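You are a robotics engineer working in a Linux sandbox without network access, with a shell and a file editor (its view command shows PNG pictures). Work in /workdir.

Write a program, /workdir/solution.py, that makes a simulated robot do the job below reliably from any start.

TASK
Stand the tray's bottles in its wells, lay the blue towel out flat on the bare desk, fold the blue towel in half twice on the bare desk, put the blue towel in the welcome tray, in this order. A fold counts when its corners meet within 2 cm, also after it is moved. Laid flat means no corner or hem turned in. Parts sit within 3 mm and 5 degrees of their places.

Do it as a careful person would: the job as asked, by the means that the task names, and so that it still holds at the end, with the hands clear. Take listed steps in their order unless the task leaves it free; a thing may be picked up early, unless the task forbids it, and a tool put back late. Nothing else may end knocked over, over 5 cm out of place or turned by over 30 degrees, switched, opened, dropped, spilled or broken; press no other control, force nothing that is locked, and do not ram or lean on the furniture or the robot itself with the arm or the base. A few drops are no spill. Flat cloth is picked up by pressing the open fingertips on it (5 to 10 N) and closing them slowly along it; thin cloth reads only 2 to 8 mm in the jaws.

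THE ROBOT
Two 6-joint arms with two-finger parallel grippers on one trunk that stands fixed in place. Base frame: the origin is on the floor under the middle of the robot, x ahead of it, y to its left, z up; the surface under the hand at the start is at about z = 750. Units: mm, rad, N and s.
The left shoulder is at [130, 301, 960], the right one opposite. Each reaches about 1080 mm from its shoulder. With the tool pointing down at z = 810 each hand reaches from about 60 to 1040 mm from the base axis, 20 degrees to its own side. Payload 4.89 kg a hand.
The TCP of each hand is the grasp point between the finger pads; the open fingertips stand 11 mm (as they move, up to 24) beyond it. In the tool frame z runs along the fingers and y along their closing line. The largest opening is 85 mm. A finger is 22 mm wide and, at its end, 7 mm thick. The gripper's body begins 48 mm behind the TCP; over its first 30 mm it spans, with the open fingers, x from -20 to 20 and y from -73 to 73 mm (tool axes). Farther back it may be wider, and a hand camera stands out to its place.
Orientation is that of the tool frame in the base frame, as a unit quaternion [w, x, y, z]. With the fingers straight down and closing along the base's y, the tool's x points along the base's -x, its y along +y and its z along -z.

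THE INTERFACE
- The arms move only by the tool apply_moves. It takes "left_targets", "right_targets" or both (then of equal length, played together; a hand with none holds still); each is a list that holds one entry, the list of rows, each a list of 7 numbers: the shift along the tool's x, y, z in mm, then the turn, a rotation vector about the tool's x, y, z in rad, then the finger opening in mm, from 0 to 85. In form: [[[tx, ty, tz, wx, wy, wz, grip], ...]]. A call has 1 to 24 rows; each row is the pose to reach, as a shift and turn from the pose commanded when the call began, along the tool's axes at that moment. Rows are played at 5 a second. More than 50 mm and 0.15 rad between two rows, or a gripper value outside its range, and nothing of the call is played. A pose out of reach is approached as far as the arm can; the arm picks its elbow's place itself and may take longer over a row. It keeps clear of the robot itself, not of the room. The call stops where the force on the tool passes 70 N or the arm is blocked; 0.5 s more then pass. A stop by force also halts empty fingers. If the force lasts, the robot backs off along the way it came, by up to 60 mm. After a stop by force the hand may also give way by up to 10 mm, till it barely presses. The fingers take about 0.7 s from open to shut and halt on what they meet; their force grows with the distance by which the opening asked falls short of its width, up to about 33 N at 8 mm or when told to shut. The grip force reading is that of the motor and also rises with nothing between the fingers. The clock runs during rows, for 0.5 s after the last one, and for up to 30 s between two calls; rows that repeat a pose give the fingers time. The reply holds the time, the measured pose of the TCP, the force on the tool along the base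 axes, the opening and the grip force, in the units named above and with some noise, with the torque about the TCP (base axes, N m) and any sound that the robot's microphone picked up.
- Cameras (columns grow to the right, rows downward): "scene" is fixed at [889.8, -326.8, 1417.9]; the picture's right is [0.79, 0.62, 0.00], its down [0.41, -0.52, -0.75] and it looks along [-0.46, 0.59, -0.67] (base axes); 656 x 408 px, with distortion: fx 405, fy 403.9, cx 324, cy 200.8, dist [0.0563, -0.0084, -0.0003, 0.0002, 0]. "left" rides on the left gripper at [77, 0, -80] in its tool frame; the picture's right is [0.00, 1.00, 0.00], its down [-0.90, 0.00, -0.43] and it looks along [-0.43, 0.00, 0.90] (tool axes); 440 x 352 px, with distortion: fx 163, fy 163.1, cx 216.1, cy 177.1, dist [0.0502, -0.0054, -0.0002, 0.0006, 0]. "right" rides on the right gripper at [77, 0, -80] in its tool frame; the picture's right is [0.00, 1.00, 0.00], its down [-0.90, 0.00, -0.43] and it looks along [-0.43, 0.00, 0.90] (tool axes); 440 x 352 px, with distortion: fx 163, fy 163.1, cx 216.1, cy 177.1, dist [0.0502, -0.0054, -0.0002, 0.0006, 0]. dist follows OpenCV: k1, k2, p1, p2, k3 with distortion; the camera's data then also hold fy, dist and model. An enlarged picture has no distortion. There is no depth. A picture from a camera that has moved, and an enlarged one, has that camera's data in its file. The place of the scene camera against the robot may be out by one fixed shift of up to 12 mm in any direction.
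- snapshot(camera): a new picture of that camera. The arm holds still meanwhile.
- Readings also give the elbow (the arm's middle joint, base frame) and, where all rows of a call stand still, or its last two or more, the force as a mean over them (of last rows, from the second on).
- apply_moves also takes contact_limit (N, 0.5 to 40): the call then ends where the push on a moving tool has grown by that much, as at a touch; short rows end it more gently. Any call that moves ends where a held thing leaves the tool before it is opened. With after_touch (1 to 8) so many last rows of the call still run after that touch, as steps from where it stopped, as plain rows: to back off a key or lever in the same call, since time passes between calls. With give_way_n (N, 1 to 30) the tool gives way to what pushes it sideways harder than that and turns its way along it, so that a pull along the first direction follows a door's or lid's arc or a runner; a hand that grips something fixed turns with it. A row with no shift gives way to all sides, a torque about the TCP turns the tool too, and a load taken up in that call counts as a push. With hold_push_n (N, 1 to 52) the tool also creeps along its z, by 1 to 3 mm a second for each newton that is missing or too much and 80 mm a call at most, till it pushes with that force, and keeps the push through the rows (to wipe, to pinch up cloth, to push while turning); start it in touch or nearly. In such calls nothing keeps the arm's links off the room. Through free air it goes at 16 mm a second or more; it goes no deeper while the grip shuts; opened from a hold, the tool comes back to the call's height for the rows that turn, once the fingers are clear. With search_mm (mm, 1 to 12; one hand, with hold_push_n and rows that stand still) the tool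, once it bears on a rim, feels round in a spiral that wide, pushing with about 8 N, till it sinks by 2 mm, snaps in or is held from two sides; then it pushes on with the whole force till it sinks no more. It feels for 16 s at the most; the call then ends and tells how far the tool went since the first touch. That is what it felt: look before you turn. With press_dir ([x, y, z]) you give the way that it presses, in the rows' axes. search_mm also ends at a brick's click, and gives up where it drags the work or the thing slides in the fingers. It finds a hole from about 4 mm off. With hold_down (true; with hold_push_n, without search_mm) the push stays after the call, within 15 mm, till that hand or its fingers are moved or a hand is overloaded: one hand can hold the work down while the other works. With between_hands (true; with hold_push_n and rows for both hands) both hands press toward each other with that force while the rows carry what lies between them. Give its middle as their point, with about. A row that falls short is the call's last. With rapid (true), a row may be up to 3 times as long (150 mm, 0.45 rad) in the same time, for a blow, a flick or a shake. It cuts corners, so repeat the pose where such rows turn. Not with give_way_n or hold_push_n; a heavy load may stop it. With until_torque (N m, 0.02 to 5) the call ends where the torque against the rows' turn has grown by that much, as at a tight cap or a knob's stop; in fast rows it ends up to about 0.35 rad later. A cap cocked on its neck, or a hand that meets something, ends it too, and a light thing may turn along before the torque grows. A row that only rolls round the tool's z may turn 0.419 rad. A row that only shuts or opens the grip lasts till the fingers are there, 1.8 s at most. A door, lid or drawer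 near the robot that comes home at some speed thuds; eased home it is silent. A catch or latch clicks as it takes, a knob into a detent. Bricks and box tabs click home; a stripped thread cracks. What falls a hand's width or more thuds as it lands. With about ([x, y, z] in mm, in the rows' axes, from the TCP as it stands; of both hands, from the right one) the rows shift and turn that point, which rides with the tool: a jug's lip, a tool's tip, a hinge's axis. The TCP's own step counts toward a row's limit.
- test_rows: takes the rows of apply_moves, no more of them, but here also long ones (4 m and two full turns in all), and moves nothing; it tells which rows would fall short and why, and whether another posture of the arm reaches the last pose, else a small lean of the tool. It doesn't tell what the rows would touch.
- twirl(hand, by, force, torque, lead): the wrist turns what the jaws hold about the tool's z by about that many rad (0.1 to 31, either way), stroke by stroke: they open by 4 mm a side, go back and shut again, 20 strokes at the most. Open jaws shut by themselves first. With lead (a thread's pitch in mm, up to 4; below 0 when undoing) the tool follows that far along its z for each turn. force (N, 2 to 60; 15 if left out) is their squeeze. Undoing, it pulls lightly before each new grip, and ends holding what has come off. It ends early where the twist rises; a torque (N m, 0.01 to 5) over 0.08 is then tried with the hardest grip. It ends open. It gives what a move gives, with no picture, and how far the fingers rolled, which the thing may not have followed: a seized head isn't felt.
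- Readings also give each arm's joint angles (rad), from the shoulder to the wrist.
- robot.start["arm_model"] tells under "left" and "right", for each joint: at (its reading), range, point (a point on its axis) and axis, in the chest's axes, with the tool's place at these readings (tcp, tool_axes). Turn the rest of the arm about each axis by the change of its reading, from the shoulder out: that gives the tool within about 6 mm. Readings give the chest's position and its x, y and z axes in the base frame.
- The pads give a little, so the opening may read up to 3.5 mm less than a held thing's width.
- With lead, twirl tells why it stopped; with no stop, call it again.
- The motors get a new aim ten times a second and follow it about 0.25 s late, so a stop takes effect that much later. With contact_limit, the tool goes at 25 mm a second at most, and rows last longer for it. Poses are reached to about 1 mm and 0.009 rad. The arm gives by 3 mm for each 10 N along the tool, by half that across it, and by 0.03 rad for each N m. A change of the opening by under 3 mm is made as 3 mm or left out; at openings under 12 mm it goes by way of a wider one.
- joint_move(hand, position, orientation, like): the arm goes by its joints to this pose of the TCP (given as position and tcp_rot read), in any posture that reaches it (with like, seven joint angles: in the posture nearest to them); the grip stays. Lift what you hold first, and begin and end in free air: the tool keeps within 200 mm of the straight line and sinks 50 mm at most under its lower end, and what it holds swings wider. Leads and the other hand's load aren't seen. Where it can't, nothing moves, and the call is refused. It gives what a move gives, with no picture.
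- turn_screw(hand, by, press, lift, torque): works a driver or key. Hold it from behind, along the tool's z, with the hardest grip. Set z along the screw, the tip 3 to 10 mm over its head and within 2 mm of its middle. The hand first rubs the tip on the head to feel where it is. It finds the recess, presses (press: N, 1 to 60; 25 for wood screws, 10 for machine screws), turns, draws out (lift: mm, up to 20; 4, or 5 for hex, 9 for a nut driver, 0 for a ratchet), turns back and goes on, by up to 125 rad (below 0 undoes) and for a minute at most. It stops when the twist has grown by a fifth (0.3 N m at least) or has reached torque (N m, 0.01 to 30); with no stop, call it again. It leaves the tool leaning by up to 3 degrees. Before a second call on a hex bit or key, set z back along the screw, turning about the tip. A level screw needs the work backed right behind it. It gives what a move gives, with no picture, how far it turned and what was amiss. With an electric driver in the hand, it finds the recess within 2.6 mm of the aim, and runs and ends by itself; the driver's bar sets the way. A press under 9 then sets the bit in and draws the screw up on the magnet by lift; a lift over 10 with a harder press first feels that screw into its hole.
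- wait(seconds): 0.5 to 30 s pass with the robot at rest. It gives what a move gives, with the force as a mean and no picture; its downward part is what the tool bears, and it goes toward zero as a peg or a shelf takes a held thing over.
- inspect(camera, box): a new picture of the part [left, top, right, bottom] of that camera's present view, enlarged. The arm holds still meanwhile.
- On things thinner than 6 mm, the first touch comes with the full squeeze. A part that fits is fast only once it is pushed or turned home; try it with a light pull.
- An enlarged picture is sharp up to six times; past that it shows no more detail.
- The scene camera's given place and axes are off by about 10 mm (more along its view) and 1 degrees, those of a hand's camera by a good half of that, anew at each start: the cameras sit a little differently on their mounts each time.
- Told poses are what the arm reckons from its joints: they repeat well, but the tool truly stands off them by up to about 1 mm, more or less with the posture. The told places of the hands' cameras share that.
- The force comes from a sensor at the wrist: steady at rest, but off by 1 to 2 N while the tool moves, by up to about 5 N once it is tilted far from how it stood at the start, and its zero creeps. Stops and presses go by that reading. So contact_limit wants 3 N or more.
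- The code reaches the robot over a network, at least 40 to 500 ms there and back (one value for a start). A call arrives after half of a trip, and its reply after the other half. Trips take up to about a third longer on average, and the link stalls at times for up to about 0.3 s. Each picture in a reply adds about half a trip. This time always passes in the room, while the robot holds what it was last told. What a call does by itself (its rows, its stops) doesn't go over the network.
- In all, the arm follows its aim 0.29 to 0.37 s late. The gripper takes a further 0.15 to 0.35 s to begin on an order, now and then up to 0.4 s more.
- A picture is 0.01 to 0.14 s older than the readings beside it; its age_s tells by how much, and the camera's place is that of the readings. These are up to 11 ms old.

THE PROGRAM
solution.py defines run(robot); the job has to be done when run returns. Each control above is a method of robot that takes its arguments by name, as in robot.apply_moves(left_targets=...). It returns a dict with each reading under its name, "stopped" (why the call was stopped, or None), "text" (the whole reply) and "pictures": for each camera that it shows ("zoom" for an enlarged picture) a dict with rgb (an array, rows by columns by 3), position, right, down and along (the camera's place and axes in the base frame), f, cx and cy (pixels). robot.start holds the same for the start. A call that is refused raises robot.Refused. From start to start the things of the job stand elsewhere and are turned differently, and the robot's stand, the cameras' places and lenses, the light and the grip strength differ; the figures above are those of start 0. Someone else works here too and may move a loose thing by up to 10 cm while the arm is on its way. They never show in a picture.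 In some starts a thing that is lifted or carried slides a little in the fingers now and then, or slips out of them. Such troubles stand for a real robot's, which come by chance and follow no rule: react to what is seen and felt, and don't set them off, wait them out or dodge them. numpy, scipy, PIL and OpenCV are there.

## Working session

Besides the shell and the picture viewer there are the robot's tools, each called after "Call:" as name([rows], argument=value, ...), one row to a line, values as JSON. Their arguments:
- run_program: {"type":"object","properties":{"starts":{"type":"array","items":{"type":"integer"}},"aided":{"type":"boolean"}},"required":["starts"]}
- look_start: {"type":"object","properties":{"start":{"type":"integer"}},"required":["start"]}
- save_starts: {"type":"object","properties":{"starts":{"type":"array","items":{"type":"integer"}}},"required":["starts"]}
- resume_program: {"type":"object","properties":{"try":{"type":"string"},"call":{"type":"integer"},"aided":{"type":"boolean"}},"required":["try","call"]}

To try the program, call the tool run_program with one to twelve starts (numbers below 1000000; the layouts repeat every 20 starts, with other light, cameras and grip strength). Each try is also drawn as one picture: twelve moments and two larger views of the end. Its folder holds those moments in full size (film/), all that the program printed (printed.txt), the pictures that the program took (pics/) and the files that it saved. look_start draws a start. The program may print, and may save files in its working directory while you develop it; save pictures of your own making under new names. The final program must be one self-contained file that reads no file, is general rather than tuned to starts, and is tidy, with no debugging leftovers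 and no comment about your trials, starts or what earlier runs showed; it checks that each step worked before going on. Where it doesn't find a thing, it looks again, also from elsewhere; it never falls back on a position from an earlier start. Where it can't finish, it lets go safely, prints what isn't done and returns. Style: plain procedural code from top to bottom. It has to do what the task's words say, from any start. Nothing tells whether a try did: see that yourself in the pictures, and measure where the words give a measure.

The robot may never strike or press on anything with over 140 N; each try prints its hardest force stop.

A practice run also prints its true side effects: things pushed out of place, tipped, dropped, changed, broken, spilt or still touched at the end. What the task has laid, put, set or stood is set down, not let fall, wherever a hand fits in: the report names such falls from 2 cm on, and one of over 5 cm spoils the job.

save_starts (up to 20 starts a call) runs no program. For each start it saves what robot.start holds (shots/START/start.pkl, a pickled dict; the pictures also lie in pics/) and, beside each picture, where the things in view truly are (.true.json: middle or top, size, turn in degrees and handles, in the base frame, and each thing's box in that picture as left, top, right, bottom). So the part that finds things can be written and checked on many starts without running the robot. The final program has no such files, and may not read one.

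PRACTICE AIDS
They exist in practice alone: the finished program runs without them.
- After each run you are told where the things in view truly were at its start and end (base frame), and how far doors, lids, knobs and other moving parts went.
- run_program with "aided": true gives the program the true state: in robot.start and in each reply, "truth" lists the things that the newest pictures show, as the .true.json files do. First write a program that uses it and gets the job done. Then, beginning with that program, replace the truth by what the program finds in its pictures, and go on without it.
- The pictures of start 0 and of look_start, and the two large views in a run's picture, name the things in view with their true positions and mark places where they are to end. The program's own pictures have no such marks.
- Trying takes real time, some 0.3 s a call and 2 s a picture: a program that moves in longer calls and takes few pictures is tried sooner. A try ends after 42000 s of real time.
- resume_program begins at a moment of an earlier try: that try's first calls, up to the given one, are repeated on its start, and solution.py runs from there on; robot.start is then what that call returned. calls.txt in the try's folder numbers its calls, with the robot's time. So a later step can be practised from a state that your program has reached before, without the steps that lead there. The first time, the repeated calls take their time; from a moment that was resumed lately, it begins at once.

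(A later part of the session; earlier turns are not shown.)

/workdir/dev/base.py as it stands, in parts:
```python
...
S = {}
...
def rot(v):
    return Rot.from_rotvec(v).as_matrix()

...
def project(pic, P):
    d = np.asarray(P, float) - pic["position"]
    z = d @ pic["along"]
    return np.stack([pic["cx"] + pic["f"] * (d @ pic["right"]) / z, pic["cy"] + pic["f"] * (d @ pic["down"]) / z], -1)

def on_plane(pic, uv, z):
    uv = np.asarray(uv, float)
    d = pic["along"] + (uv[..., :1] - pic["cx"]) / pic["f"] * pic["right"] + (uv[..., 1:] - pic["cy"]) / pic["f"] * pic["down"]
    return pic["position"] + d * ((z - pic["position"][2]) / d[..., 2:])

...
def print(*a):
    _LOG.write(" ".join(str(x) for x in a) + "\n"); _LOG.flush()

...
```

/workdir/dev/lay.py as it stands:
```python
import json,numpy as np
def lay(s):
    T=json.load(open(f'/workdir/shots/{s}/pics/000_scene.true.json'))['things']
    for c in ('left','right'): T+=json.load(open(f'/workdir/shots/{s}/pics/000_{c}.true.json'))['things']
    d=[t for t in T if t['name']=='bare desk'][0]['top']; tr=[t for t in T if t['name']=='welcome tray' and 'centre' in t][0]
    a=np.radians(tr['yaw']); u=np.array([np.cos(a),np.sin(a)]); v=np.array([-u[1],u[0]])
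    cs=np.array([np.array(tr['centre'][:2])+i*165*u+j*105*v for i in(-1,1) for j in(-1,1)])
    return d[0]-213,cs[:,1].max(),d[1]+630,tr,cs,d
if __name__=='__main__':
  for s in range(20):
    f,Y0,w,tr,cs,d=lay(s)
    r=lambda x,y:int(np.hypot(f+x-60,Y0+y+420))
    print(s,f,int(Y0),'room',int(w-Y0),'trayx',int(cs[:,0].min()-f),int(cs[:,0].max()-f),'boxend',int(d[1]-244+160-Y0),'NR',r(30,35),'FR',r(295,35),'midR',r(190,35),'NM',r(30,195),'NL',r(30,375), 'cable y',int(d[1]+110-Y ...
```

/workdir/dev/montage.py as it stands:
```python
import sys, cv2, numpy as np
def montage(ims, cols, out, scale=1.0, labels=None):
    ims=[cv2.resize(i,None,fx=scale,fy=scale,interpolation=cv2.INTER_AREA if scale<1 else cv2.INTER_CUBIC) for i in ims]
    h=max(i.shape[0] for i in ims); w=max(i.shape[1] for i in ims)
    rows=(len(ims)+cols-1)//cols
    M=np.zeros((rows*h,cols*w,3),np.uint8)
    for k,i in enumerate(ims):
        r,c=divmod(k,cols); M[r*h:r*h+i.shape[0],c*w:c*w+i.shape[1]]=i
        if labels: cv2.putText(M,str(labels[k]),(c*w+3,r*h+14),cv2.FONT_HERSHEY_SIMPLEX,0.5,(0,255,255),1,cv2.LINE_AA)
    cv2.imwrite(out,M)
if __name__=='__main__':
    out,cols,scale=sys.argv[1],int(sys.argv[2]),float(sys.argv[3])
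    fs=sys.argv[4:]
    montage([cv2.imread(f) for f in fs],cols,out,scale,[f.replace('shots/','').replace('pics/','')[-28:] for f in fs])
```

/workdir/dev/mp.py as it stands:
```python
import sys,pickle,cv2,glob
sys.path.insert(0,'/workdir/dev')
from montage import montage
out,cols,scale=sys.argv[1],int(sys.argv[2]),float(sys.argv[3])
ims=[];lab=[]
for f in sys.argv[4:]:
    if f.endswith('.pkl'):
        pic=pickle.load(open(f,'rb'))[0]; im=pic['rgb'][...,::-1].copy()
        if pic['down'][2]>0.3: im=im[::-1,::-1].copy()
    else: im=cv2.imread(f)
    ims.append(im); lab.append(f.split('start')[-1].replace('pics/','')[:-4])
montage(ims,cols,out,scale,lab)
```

Call:
run_program(starts=[1,2,6,7,10,11,17,18], aided=true)

```text
start 1: the program ran to its end; ended at 42 s after 28 calls; force stops 0; side effects: none; picture: runs/009_start1/film.png
truly, at the start (base frame, mm): welcome tray middle [497.0, 210.0, 764.0], turned -94.0 degrees; mouthwash bottle middle [485.0, 316.0, 798.0], turned -94.0 degrees; mouthwash bottle middle [525.0, 241.0, 798.0], turned -94.0 degrees; mouthwash bottle middle [479.0, 172.0, 798.0], turned -94.0 degrees; blue towel middle [519.0, 466.0, 772.0], its own corners [[527.0, 509.0, 753.0], [595.0, 401.0, 753.0], [514.0, 347.0, 790.0], [412.0, 546.0, 753.0]], 30% lying open; bare desk top [565.0, 294.0, 750.0], turned -90.0 degrees; welcome tray top [500.0, 243.0, 756.0], turned -94.0 degrees; white box middle [763.0, 50.0, 825.0], turned -93.0 degrees
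truly, at the end (base frame, mm): welcome tray middle [497.0, 210.0, 764.0], turned -94.0 degrees; mouthwash bottle middle [485.0, 316.0, 798.0], turned -94.0 degrees; mouthwash bottle middle [525.0, 241.0, 798.0], turned -94.0 degrees; mouthwash bottle middle [479.0, 172.0, 798.0], turned -94.0 degrees; blue towel middle [519.0, 466.0, 772.0], its own corners [[527.0, 509.0, 753.0], [595.0, 401.0, 753.0], [514.0, 347.0, 790.0], [412.0, 546.0, 753.0]], 30% lying open; bare desk top [565.0, 294.0, 750.0], turned -90.0 degrees; welcome tray top [500.0, 243.0, 756.0], turned -94.0 degrees; white box middle [763.0, 50.0, 825.0], turned -93.0 degrees; small USB charger middle [904.0, 34.0, 761.0], turned -11.0 degrees; thick USB cable middle [870.0, 266.0, 759.0]; thick USB cable USB-C plug middle [927.0, 82.0, 753.0], turned -145.0 degrees; camera base middle [934.0, 155.0, 760.0], turned -128.0 degrees; body oil bottle middle [946.0, 53.0, 764.0], turned -10.0 degrees; bottle cap middle [954.0, 88.0, 764.0], turned -10.0 degrees; bottle cap middle [964.0, 118.0, 764.0], turned 127.0 degrees; toner bottle middle [993.0, 141.0, 764.0], turned 127.0 degrees

start 2: the program ran to its end; ended at 45 s after 28 calls; force stops 0; side effects: none; picture: runs/009_start2/film.png
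truly, at the start (base frame, mm): welcome tray middle [623.0, 103.0, 764.0], turned -93.0 degrees; mouthwash bottle middle [609.0, 209.0, 798.0], turned -93.0 degrees; mouthwash bottle middle [650.0, 135.0, 798.0], turned -93.0 degrees; mouthwash bottle middle [606.0, 65.0, 798.0], turned -93.0 degrees; blue towel middle [659.0, 470.0, 771.0], its own corners [[663.0, 517.0, 753.0], [739.0, 413.0, 753.0], [665.0, 345.0, 756.0], [552.0, 554.0, 753.0]], 30% lying open; bare desk top [715.0, 294.0, 750.0], turned -90.0 degrees; welcome tray top [625.0, 136.0, 756.0], turned -93.0 degrees
truly, at the end (base frame, mm): welcome tray middle [623.0, 103.0, 764.0], turned -93.0 degrees; mouthwash bottle middle [609.0, 209.0, 798.0], turned -93.0 degrees; mouthwash bottle middle [650.0, 135.0, 798.0], turned -93.0 degrees; mouthwash bottle middle [606.0, 65.0, 798.0], turned -93.0 degrees; blue towel middle [659.0, 470.0, 771.0], its own corners [[663.0, 517.0, 753.0], [739.0, 413.0, 753.0], [665.0, 345.0, 756.0], [552.0, 554.0, 753.0]], 30% lying open; welcome tray top [625.0, 136.0, 756.0], turned -93.0 degrees; white box middle [913.0, 50.0, 825.0], turned -93.0 degrees; small USB charger middle [1054.0, 34.0, 761.0], turned -11.0 degrees; thick USB cable USB-C plug middle [1077.0, 82.0, 753.0], turned -145.0 degrees; body oil bottle middle [1096.0, 53.0, 764.0], turned -10.0 degrees; bottle cap middle [1104.0, 88.0, 764.0], turned -10.0 degrees; camera base middle [1084.0, 155.0, 760.0], turned -128.0 degrees

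start 6: the program ran to its end; ended at 40 s after 28 calls; force stops 0; side effects: none; picture: runs/009_start6/film.png
truly, at the start (base frame, mm): welcome tray middle [629.0, 148.0, 764.0], turned -84.0 degrees; mouthwash bottle middle [598.0, 250.0, 798.0], turned -84.0 degrees; mouthwash bottle middle [650.0, 183.0, 798.0], turned -84.0 degrees; mouthwash bottle middle [618.0, 107.0, 798.0], turned -84.0 degrees; blue towel middle [717.0, 511.0, 771.0], its own corners [[723.0, 557.0, 753.0], [794.0, 447.0, 753.0], [730.0, 392.0, 758.0], [614.0, 594.0, 754.0]], 29% lying open; bare desk top [715.0, 344.0, 750.0], turned -90.0 degrees; welcome tray top [625.0, 180.0, 756.0], turned -84.0 degrees
truly, at the end (base frame, mm): welcome tray middle [629.0, 148.0, 764.0], turned -84.0 degrees; mouthwash bottle middle [598.0, 250.0, 798.0], turned -84.0 degrees; mouthwash bottle middle [650.0, 183.0, 798.0], turned -84.0 degrees; mouthwash bottle middle [618.0, 107.0, 798.0], turned -84.0 degrees; blue towel middle [717.0, 511.0, 771.0], its own corners [[723.0, 557.0, 753.0], [794.0, 447.0, 753.0], [730.0, 392.0, 758.0], [614.0, 594.0, 754.0]], 29% lying open; bare desk top [715.0, 344.0, 750.0], turned -90.0 degrees; welcome tray top [625.0, 180.0, 756.0], turned -84.0 degrees; white box middle [913.0, 100.0, 825.0], turned -93.0 degrees; camera base middle [1084.0, 205.0, 760.0], turned -128.0 degrees; cotton bud sachet middle [1133.0, -31.0, 762.0], turned -34.0 degrees; thick USB cable middle [1020.0, 316.0, 759.0]

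start 7: the program ran to its end; ended at 42 s after 28 calls; force stops 0; side effects: none; picture: runs/009_start7/film.png
truly, at the start (base frame, mm): welcome tray middle [584.0, 155.0, 764.0], turned -91.0 degrees; mouthwash bottle middle [565.0, 260.0, 798.0], turned -91.0 degrees; mouthwash bottle middle [609.0, 187.0, 798.0], turned -91.0 degrees; mouthwash bottle middle [568.0, 116.0, 798.0], turned -91.0 degrees; blue towel middle [653.0, 527.0, 771.0], its own corners [[661.0, 571.0, 753.0], [729.0, 460.0, 753.0], [662.0, 410.0, 755.0], [545.0, 605.0, 753.0]], 30% lying open; bare desk top [665.0, 344.0, 750.0], turned -90.0 degrees; welcome tray top [584.0, 188.0, 756.0], turned -91.0 degrees
truly, at the end (base frame, mm): welcome tray middle [584.0, 155.0, 764.0], turned -91.0 degrees; mouthwash bottle middle [565.0, 260.0, 798.0], turned -91.0 degrees; mouthwash bottle middle [609.0, 187.0, 798.0], turned -91.0 degrees; mouthwash bottle middle [568.0, 116.0, 798.0], turned -91.0 degrees; blue towel middle [653.0, 527.0, 771.0], its own corners [[661.0, 571.0, 753.0], [729.0, 460.0, 753.0], [662.0, 410.0, 755.0], [545.0, 605.0, 753.0]], 30% lying open; bare desk top [665.0, 344.0, 750.0], turned -90.0 degrees; welcome tray top [584.0, 188.0, 756.0], turned -91.0 degrees; white box middle [862.0, 100.0, 825.0], turned -93.0 degrees; small USB charger middle [1004.0, 85.0, 761.0], turned -11.0 degrees; thick USB cable USB-C plug middle [1027.0, 132.0, 753.0], turned -145.0 degrees; body oil bottle middle [1046.0, 103.0, 764.0], turned -10.0 degrees; bottle cap middle [1054.0, 138.0, 764.0], turned -10.0 degrees; camera base middle [1034.0, 206.0, 760.0], turned -128.0 degrees; bottle cap middle [1064.0, 169.0, 764.0], turned 127.0 degrees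; thick USB cable middle [970.0, 316.0, 759.0]

start 10: the program ran to its end; ended at 40 s after 28 calls; force stops 0; side effects: none; picture: runs/009_start10/film.png
truly, at the start (base frame, mm): welcome tray middle [641.0, 37.0, 764.0], turned -94.0 degrees; mouthwash bottle middle [628.0, 143.0, 798.0], turned -94.0 degrees; mouthwash bottle middle [668.0, 68.0, 798.0], turned -94.0 degrees; mouthwash bottle middle [623.0, -1.0, 798.0], turned -94.0 degrees; blue towel middle [680.0, 340.0, 770.0], its own corners [[684.0, 387.0, 753.0], [760.0, 283.0, 753.0], [686.0, 214.0, 756.0], [574.0, 422.0, 753.0]], 30% lying open; bare desk top [715.0, 144.0, 750.0], turned -90.0 degrees; welcome tray top [643.0, 70.0, 756.0], turned -94.0 degrees; white box middle [912.0, -100.0, 825.0], turned -93.0 degrees
truly, at the end (base frame, mm): welcome tray middle [641.0, 37.0, 764.0], turned -94.0 degrees; mouthwash bottle middle [628.0, 143.0, 798.0], turned -94.0 degrees; mouthwash bottle middle [668.0, 68.0, 798.0], turned -94.0 degrees; mouthwash bottle middle [623.0, -1.0, 798.0], turned -94.0 degrees; blue towel middle [680.0, 340.0, 770.0], its own corners [[684.0, 387.0, 753.0], [760.0, 283.0, 753.0], [686.0, 214.0, 756.0], [574.0, 422.0, 753.0]], 30% lying open; bare desk top [715.0, 144.0, 750.0], turned -90.0 degrees; welcome tray top [643.0, 70.0, 756.0], turned -94.0 degrees; white box middle [912.0, -100.0, 825.0], turned -93.0 degrees; thick USB cable middle [1020.0, 116.0, 759.0]

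start 11: the program ran to its end; ended at 46 s after 28 calls; force stops 0; side effects: none; picture: runs/009_start11/film.png
truly, at the start (base frame, mm): welcome tray middle [497.0, -68.0, 764.0], turned -94.0 degrees; mouthwash bottle middle [484.0, 38.0, 798.0], turned -94.0 degrees; mouthwash bottle middle [524.0, -37.0, 798.0], turned -94.0 degrees; mouthwash bottle middle [479.0, -106.0, 798.0], turned -94.0 degrees; blue towel middle [510.0, 312.0, 770.0], its own corners [[518.0, 358.0, 753.0], [584.0, 251.0, 754.0], [512.0, 190.0, 762.0], [403.0, 392.0, 753.0]], 31% lying open; bare desk top [565.0, 144.0, 750.0], turned -90.0 degrees; welcome tray top [499.0, -35.0, 756.0], turned -94.0 degrees; white box middle [762.0, -100.0, 825.0], turned -93.0 degrees; thick USB cable middle [870.0, 116.0, 759.0]
truly, at the end (base frame, mm): welcome tray middle [497.0, -68.0, 764.0], turned -94.0 degrees; mouthwash bottle middle [484.0, 38.0, 798.0], turned -94.0 degrees; mouthwash bottle middle [524.0, -37.0, 798.0], turned -94.0 degrees; mouthwash bottle middle [479.0, -106.0, 798.0], turned -94.0 degrees; blue towel middle [510.0, 312.0, 770.0], its own corners [[518.0, 358.0, 753.0], [584.0, 251.0, 754.0], [512.0, 190.0, 762.0], [403.0, 392.0, 753.0]], 31% lying open; bare desk top [565.0, 144.0, 750.0], turned -90.0 degrees; white box middle [762.0, -100.0, 825.0], turned -93.0 degrees; small USB charger middle [904.0, -116.0, 761.0], turned -11.0 degrees; thick USB cable USB-C plug middle [927.0, -68.0, 753.0], turned -145.0 degrees; body oil bottle middle [946.0, -97.0, 764.0], turned -10.0 degrees; bottle cap middle [954.0, -62.0, 764.0], turned -10.0 degrees; camera base middle [934.0, 5.0, 760.0], turned -128.0 degrees; cotton bud sachet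 middle [983.0, -231.0, 762.0], turned -34.0 degrees; bottle cap middle [964.0, -32.0, 764.0], turned 127.0 degrees

start 17: the program ran to its end; ended at 38 s after 28 calls; force stops 0; side effects: none; picture: runs/009_start17/film.png
truly, at the start (base frame, mm): welcome tray middle [580.0, 159.0, 764.0], turned 94.0 degrees; mouthwash bottle middle [607.0, 55.0, 798.0], turned 94.0 degrees; mouthwash bottle middle [557.0, 124.0, 798.0], turned 94.0 degrees; mouthwash bottle middle [592.0, 199.0, 798.0], turned 94.0 degrees; blue towel middle [618.0, 460.0, 771.0], its own corners [[625.0, 508.0, 753.0], [696.0, 398.0, 753.0], [622.0, 340.0, 755.0], [516.0, 547.0, 753.0]], 29% lying open; bare desk top [665.0, 294.0, 750.0], turned -90.0 degrees; welcome tray top [582.0, 126.0, 756.0], turned 94.0 degrees; white box middle [863.0, 50.0, 825.0], turned -93.0 degrees
truly, at the end (base frame, mm): welcome tray middle [580.0, 159.0, 764.0], turned 94.0 degrees; mouthwash bottle middle [607.0, 55.0, 798.0], turned 94.0 degrees; mouthwash bottle middle [557.0, 124.0, 798.0], turned 94.0 degrees; mouthwash bottle middle [592.0, 199.0, 798.0], turned 94.0 degrees; blue towel middle [618.0, 460.0, 771.0], its own corners [[625.0, 508.0, 753.0], [696.0, 398.0, 753.0], [622.0, 340.0, 755.0], [516.0, 547.0, 753.0]], 29% lying open; bare desk top [665.0, 294.0, 750.0], turned -90.0 degrees; welcome tray top [582.0, 126.0, 756.0], turned 94.0 degrees; thick USB cable middle [970.0, 266.0, 759.0]; white box middle [863.0, 50.0, 825.0], turned -93.0 degrees; battery charger plug middle [1039.0, 249.0, 755.0], turned 100.0 degrees; battery charger cord middle [1071.0, 302.0, 761.0]

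start 18: the program ran to its end; ended at 46 s after 28 calls; force stops 0; side effects: none; picture: runs/009_start18/film.png
truly, at the start (base frame, mm): welcome tray middle [558.0, -6.0, 764.0], turned 93.0 degrees; mouthwash bottle middle [583.0, -110.0, 798.0], turned 93.0 degrees; mouthwash bottle middle [534.0, -40.0, 798.0], turned 93.0 degrees; mouthwash bottle middle [571.0, 34.0, 798.0], turned 93.0 degrees; blue towel middle [585.0, 377.0, 771.0], its own corners [[588.0, 424.0, 753.0], [656.0, 312.0, 753.0], [591.0, 261.0, 754.0], [476.0, 460.0, 753.0]], 28% lying open; bare desk top [615.0, 194.0, 750.0], turned -90.0 degrees; welcome tray top [559.0, -39.0, 756.0], turned 93.0 degrees
truly, at the end (base frame, mm): welcome tray middle [558.0, -6.0, 764.0], turned 93.0 degrees; mouthwash bottle middle [583.0, -110.0, 798.0], turned 93.0 degrees; mouthwash bottle middle [534.0, -40.0, 798.0], turned 93.0 degrees; mouthwash bottle middle [571.0, 34.0, 798.0], turned 93.0 degrees; blue towel middle [585.0, 377.0, 771.0], its own corners [[588.0, 424.0, 753.0], [656.0, 312.0, 753.0], [591.0, 261.0, 754.0], [476.0, 460.0, 753.0]], 28% lying open; bare desk top [615.0, 194.0, 750.0], turned -90.0 degrees; welcome tray top [559.0, -39.0, 756.0], turned 93.0 degrees; white box middle [812.0, -50.0, 825.0], turned -93.0 degrees; thick USB cable middle [920.0, 166.0, 759.0]; battery charger plug middle [989.0, 149.0, 755.0], turned 100.0 degrees; battery charger cord middle [1021.0, 202.0, 761.0]; thick USB cable USB-A plug middle [1036.0, 110.0, 784.0], turned -45.0 degrees; battery charger middle [1043.0, 119.0, 765.0], turned 178.0 degrees
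```

```bash
cd /workdir; python3 dev/mp.py view/a.png 6 0.65 runs/009_start1/0[1-9]*.pkl runs/009_start{2,6,11,17}/0[12]*.pkl runs/009_start17/0[389]*.pkl runs/009_start{6,11}/0[89]*.pkl; python3 -c "
import pickle
for f in ('01_over_r','03_cal_right0','09_near'):
    p,T,H=pickle.load(open(f'/workdir/runs/009_start1/{f}.pkl','rb'));print({k:(v if k!='rgb' else v.shape) for k,v in p.items()}); print(H['right']['R'].T@p['along'],H['right']['R'].T@(p['position']-H['right']['p']))"
```

```text
{'position': array([ 525. ,   28.7, 1210. ]), 'right': array([-0.0014,  1.    ,  0.0022]), 'down': array([9.572e-01, 8.000e-04, 2.897e-01]), 'along': array([ 0.2896,  0.0025, -0.9572]), 'f': 238.7, 'cx': 215.0, 'cy': 240.6, 'age_s': 0.053, 'rgb': (351, 440, 3)}
[-0.43134356 -0.00195319  0.90224452] [ 78.21967273  -0.61610238 -79.26312646]
{'position': array([ 485.4,   78.4, 1127.5]), 'right': array([ 0.0054,  1.    , -0.0069]), 'down': array([ 0.9831, -0.004 ,  0.183 ]), 'along': array([ 0.183 , -0.0078, -0.9831]), 'f': 481.8, 'cx': 220.4, 'cy': 253.6, 'age_s': 0.052, 'rgb': (351, 440, 3)}
[-4.32189044e-01 -2.31609391e-04  9.01802654e-01] [ 78.67302484  -0.83889318 -79.17468927]
{'position': array([405.8, 314. , 959.7]), 'right': array([-0.003 ,  1.    ,  0.0024]), 'down': array([0.9036, 0.0017, 0.4285]), 'along': array([ 0.4284,  0.0036, -0.9036]), 'f': 514.0, 'cx': 208.0, 'cy': 147.7, 'age_s': 0.032, 'rgb': (351, 440, 3)}
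[-0.43021009 -0.00172991  0.90274513] [ 78.26298793  -0.76997807 -79.24797697]
```

View /workdir/view/a.png

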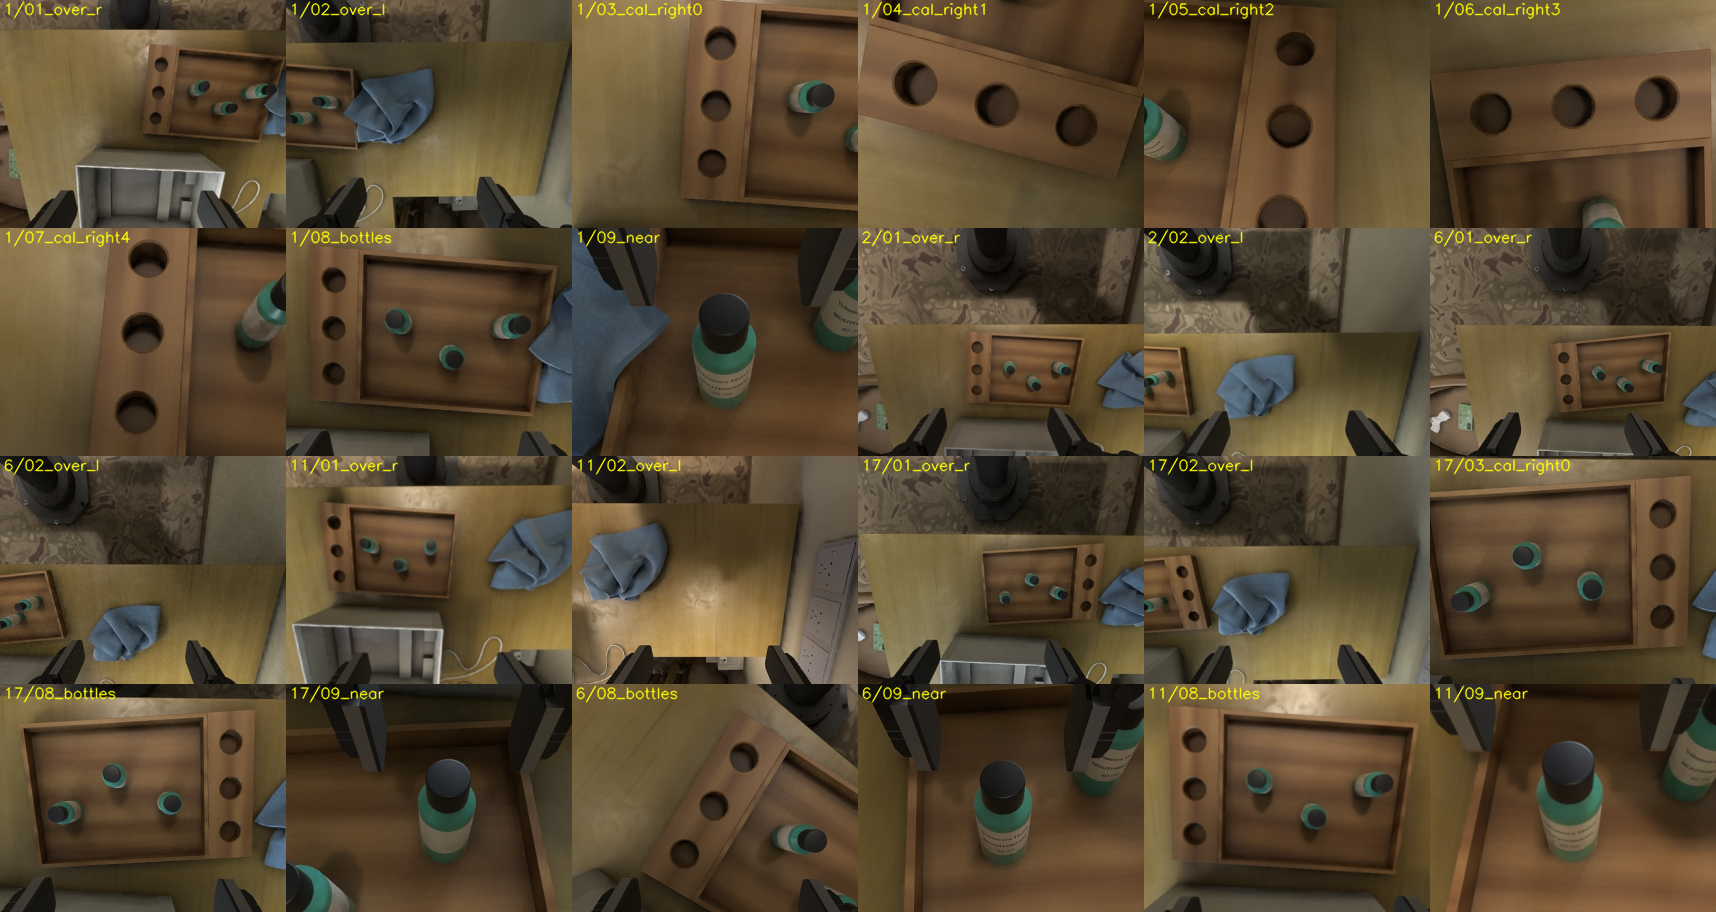

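```bash
cd /workdir && cat > dev/see1.py <<'EOF'
import sys; sys.path.insert(0,'/workdir/dev')
from hem import *
from lay import lay
from scipy.optimize import least_squares
from itertools import combinations
RIM=778.0

def top_view(pic, z, step):
    """The picture redrawn on the level z; rows run along x, columns along y. Gives the image, its valid part and its origin."""
    h, w = pic["rgb"].shape[:2]
    lo = np.maximum(on_plane(pic, [[0, 0], [w, 0], [0, h], [w, h]], z)[:, :2].min(0), pic["position"][:2] - 520)
    hi = np.minimum(on_plane(pic, [[0, 0], [w, 0], [0, h], [w, h]], z)[:, :2].max(0), pic["position"][:2] + 520)
    X, Y = np.meshgrid(np.arange(lo[0], hi[0], step), np.arange(lo[1], hi[1], step), indexing="ij")
    uv = project(pic, np.stack([X, Y, np.full_like(X, z)], -1)).astype(np.float32)
    valid = (uv[..., 0] > 0) & (uv[..., 0] < w - 1) & (uv[..., 1] > 0) & (uv[..., 1] < h - 1)
    return cv2.remap(pic["rgb"].astype(np.float32), uv[..., 0], uv[..., 1], cv2.INTER_LINEAR, borderMode=cv2.BORDER_REPLICATE), valid, lo

def sample(pic, img, P):
    uv = project(pic, P)
    return map_coordinates(img, [uv[..., 1], uv[..., 0]], order=1, mode="nearest")

def fit_circle(pic, img, c, z, radius):
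    """Refines the middle of a dark disc on the level z from the steps in img along rays."""
    a = np.linspace(0, 2 * np.pi, 48, endpoint=False)
    d = np.c_[np.cos(a), np.sin(a)]
    r = np.arange(radius - 4, radius + 4, 0.2)
    for _ in range(3):
        P = c + d[:, None] * r[None, :, None]
        rise = gaussian_filter1d(sample(pic, img, np.concatenate([P, np.full(P.shape[:2] + (1,), z)], -1)), 3, axis=1, order=1, mode="nearest")
        edge = r[rise.argmax(1)]
        fit = least_squares(lambda v: edge - v[2] - d @ v[:2], [0, 0, radius], loss="soft_l1", f_scale=0.4)
        c = c + fit.x[:2]
    return c, fit.x[2], np.median(np.abs(fit.fun))

def find_wells(pic):
    img, valid, lo = top_view(pic, RIM, 1.5)
    g = cv2.GaussianBlur(np.log(img[..., 0] + 8), (0, 0), 0.8)
    steps = []
    for a in np.linspace(0, 2 * np.pi, 16, endpoint=False):
        at = lambda r: np.roll(g, (-round(r * np.cos(a) / 1.5), -round(r * np.sin(a) / 1.5)), (0, 1))
        steps.append(at(21) - at(13.5))
    score = np.sort(steps, axis=0)[1:6].mean(0) * cv2.erode(valid.astype(np.uint8), np.ones((21, 21)))
    peaks = np.argwhere((score > 0.08) & (score == cv2.dilate(score, np.ones((21, 21)))))
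    peaks = peaks[np.argsort(-score[tuple(peaks.T)])[:14]]
    best, found = 0, None
    for trio in combinations(peaks, 3):
        q = lo + 1.5 * np.array(sorted(trio, key=lambda p: p[0]))
        worth = min(score[tuple(p)] for p in trio)
        if abs(np.linalg.norm(q[2] - q[0]) - 126) < 9 and np.linalg.norm(q[0] + q[2] - 2 * q[1]) < 9 and worth > best:
            best, found = worth, q
    if found is None:
        return None
    g = np.log(pic["rgb"][..., 0].astype(np.float32) + 8)
    fits = [fit_circle(pic, g, q, RIM, 17) for q in found]
    S['dbg']=(best,[round(f[1],1) for f in fits],[round(f[2],2) for f in fits])
    return np.array([f[0] for f in fits])

def corrected(pic, fix):
    C = np.c_[pic["right"], pic["down"], pic["along"]]
    D = C @ rot(fix[:3] / 200)
    return dict(pic, position=pic["position"] + C @ fix[3:], right=D[:, 0], down=D[:, 1], along=D[:, 2])

def calibrate(views):
    """views: (hand, picture, pixels of the wells)"""
    def errors(v):
        fixes, wells = {"left": v[:6], "right": v[6:12]}, v[12:18].reshape(3, 2)
        e = [(on_plane(corrected(pic, fixes[h]), uv, RIM + v[18])[:, :2] - wells).ravel() / 0.5 for h, pic, uv in views]
        return np.concatenate(e + [v[:12] / 4, v[18:] / 1.0])
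    h, pic, uv = views[0]
    fit = least_squares(errors, np.r_[np.zeros(12), on_plane(pic, uv, RIM)[:, :2].ravel(), 0], loss="soft_l1")
    return fit

if __name__=='__main__':
    np.set_printoptions(precision=1,suppress=True,linewidth=200)
    for s in (1,2,6,7,10,11,17,18):
        tr=lay(s)[3]; a=np.radians(tr['yaw']); u=np.array([np.cos(a),np.sin(a)]); v=np.array([-u[1],u[0]])
        views=[]; out=[]
        for f in sorted(glob.glob(f'runs/009_start{s}/*.pkl')):
            if 'near' in f or 'over_l' in f: continue
            pic,T,H=pickle.load(open(f,'rb'))
            w=find_wells(pic); h='left' if 'left' in f else 'right'
            out.append('-' if w is None else f"{S['dbg'][0]:.2f}")
            if s==6: print(f[-12:],H[h]['p'],H[h]['R'][:,0], S['dbg'])
            if w is not None and 'cal' in f: views.append((h,pic,project(pic,np.c_[w,[RIM]*3])))
        fit=calibrate(views); x=fit.x; w=x[12:18].reshape(3,2)-tr['centre'][:2]
        print(s,*out); print('   fix',x[:6],x[6:12],'dz',x[18].round(1),'rms',(np.std(fit.fun[:-13])*0.5).round(2),'u',w@u,'v',w@v)
        pic,T,H=pickle.load(open(f'runs/009_start{s}/08_bottles.pkl','rb'))
        pickle.dump({'left':x[:6],'right':x[6:12]},open(f'runs/009_start{s}/fix.p','wb'))
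EOF
time python3 dev/see1.py
```

```text
1 0.52 0.52 0.53 - 0.52 0.52 0.64 0.55 0.54 - 0.54 0.54
   fix [-1.6  0.6  1.3  3.5  5.9 -2.7] [ 0.8 -0.1 -0.6  2.3  2.1  7.3] dz -0.6 rms 0.24 u [131.4 131.8 132.2] v [-64.6  -0.7  62.5]
2 0.50 0.38 0.38 - 0.38 0.40 0.49 0.38 0.38 - 0.38 0.42
   fix [-1.5 -0.6  0.1 -1.1  1.8  6.8] [ -0.1   1.5  -0.4   0.2   3.9 -11.2] dz -1.3 rms 0.3 u [131.6 131.6 131.4] v [-61.8   1.1  63.2]
1_over_r.pkl [ 590.1   29.9 1119.6] [-1.   0.   0.2] (np.float32(0.70138156), [np.float64(15.3), np.float64(15.3), np.float64(15.3)], [np.float64(0.26), np.float64(0.29), np.float64(0.27)])
l_right0.pkl [ 695.8   16.8 1031. ] [-1.  -0.   0.3] (np.float32(0.595096), [np.float64(15.6), np.float64(15.2), np.float64(15.1)], [np.float64(0.19), np.float64(0.22), np.float64(0.1)])
l_right1.pkl [651.6 -36.  931.1] [-0.2  1.   0.3] (np.float32(0.5637183), [np.float64(15.3), np.float64(14.8), np.float64(15.0)], [np.float64(0.24), np.float64(0.18), np.float64(0.03)])
l_right2.pkl [657.6  17.2 929.6] [-1. -0. -0.] (np.float32(0.5637183), [np.float64(15.3), np.float64(14.8), np.float64(15.0)], [np.float64(0.24), np.float64(0.18), np.float64(0.03)])
l_right3.pkl [651.7  68.8 931. ] [-0.2 -1.   0.3] (np.float32(0.57639325), [np.float64(15.3), np.float64(14.9), np.float64(14.9)], [np.float64(0.26), np.float64(0.28), np.float64(0.08)])
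l_right4.pkl [697.2  42.1 922.3] [-0.7 -0.6  0.4] (np.float32(0.5678032), [np.float64(15.3), np.float64(15.3), np.float64(14.9)], [np.float64(0.11), np.float64(0.25), np.float64(0.1)])
_bottles.pkl [694.2  50.  930.1] [-0.7 -0.6  0.4] (np.float32(0.5917269), [np.float64(15.4), np.float64(15.3), np.float64(14.9)], [np.float64(0.2), np.float64(0.32), np.float64(0.07)])
al_left0.pkl [ 694.9   16.4 1028.8] [-1.   0.   0.3] (np.float32(0.5847578), [np.float64(15.1), np.float64(14.7), np.float64(14.7)], [np.float64(0.29), np.float64(0.11), np.float64(0.11)])
al_left1.pkl [652.1 -34.7 931.6] [-0.2  1.   0.3] (np.float32(0.55446756), [np.float64(14.7), np.float64(14.3), np.float64(14.4)], [np.float64(0.27), np.float64(0.33), np.float64(0.0)])
al_left2.pkl [657.6  17.1 929.2] [-1. -0. -0.] (np.float32(0.55446756), [np.float64(14.7), np.float64(14.3), np.float64(14.4)], [np.float64(0.27), np.float64(0.33), np.float64(0.0)])
al_left3.pkl [651.6  69.  930.8] [-0.2 -1.   0.3] (np.float32(0.5619292), [np.float64(14.8), np.float64(14.4), np.float64(14.4)], [np.float64(0.2), np.float64(0.13), np.float64(0.03)])
al_left4.pkl [734.4  23.8 915.8] [-0.8 -0.2  0.5] (np.float32(0.5129262), [np.float64(14.6), np.float64(14.7), np.float64(14.2)], [np.float64(0.18), np.float64(0.2), np.float64(0.15)])
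6 0.70 0.60 0.56 - 0.58 0.57 0.59 0.58 0.55 - 0.56 0.51
   fix [ -0.5   0.3  -2.3   4.4  -1.3 -14. ] [ 0.4  0.3 -2.8 -1.5  1.9 -4.4] dz -0.1 rms 0.19 u [133.4 132.9 132.4] v [-62.3   0.1  61.9]
7 0.64 0.54 - - 0.52 - 0.65 0.55 0.52 - 0.53 0.54
   fix [-0.7  2.3 -0.6  1.5  4.6 -1.1] [-0.7 -0.5  1.   1.3 -2.7  8. ] dz -0.5 rms 0.13 u [133.  132.6 132.2] v [-63.5   1.   64.9]
10 0.61 0.48 0.47 - 0.47 0.45 0.58 0.49 0.49 - 0.47 0.47
   fix [ 0.8  0.5 -0.8 -6.   2.3 -3. ] [-1.2 -0.   0.6  4.4 -1.5 -2.5] dz 0.0 rms 0.25 u [132.9 132.3 131.8] v [-62.6   0.9  63.4]
11 0.60 0.52 0.49 - 0.49 0.49 0.58 0.53 0.49 - 0.51 0.47
   fix [ 1.2  0.6 -1.   2.2 -0.  -1.7] [ 0.4 -0.6  0.  -2.8 -1.9  7.9] dz -0.5 rms 0.26 u [133.  132.4 131.8] v [-63.4   0.8  64.2]
17 0.63 0.56 0.45 0.17 0.55 0.53 0.53 0.45 0.43 0.39 0.44 0.66
   fix [-0.8  0.6  1.3 -0.1 -3.3 -5.9] [ 0.8  1.5 -1.6  2.9  2.7 -9.1] dz -1.1 rms 0.24 u [131.3 131.3 131.3] v [ 62.6  -0.5 -63.8]
18 0.43 0.35 0.36 - 0.35 0.39 0.46 0.35 0.36 - 0.37 0.48
   fix [-0.5  0.7  1.7 -2.7 -0.6 -4.6] [ 0.1  1.1  0.3 -2.1 -0.9 -1.4] dz -1.0 rms 0.28 u [131.6 131.7 131.9] v [ 62.5  -0.2 -62.6]
real	0m2.648s
user	0m2.630s
sys	0m0.165s
```

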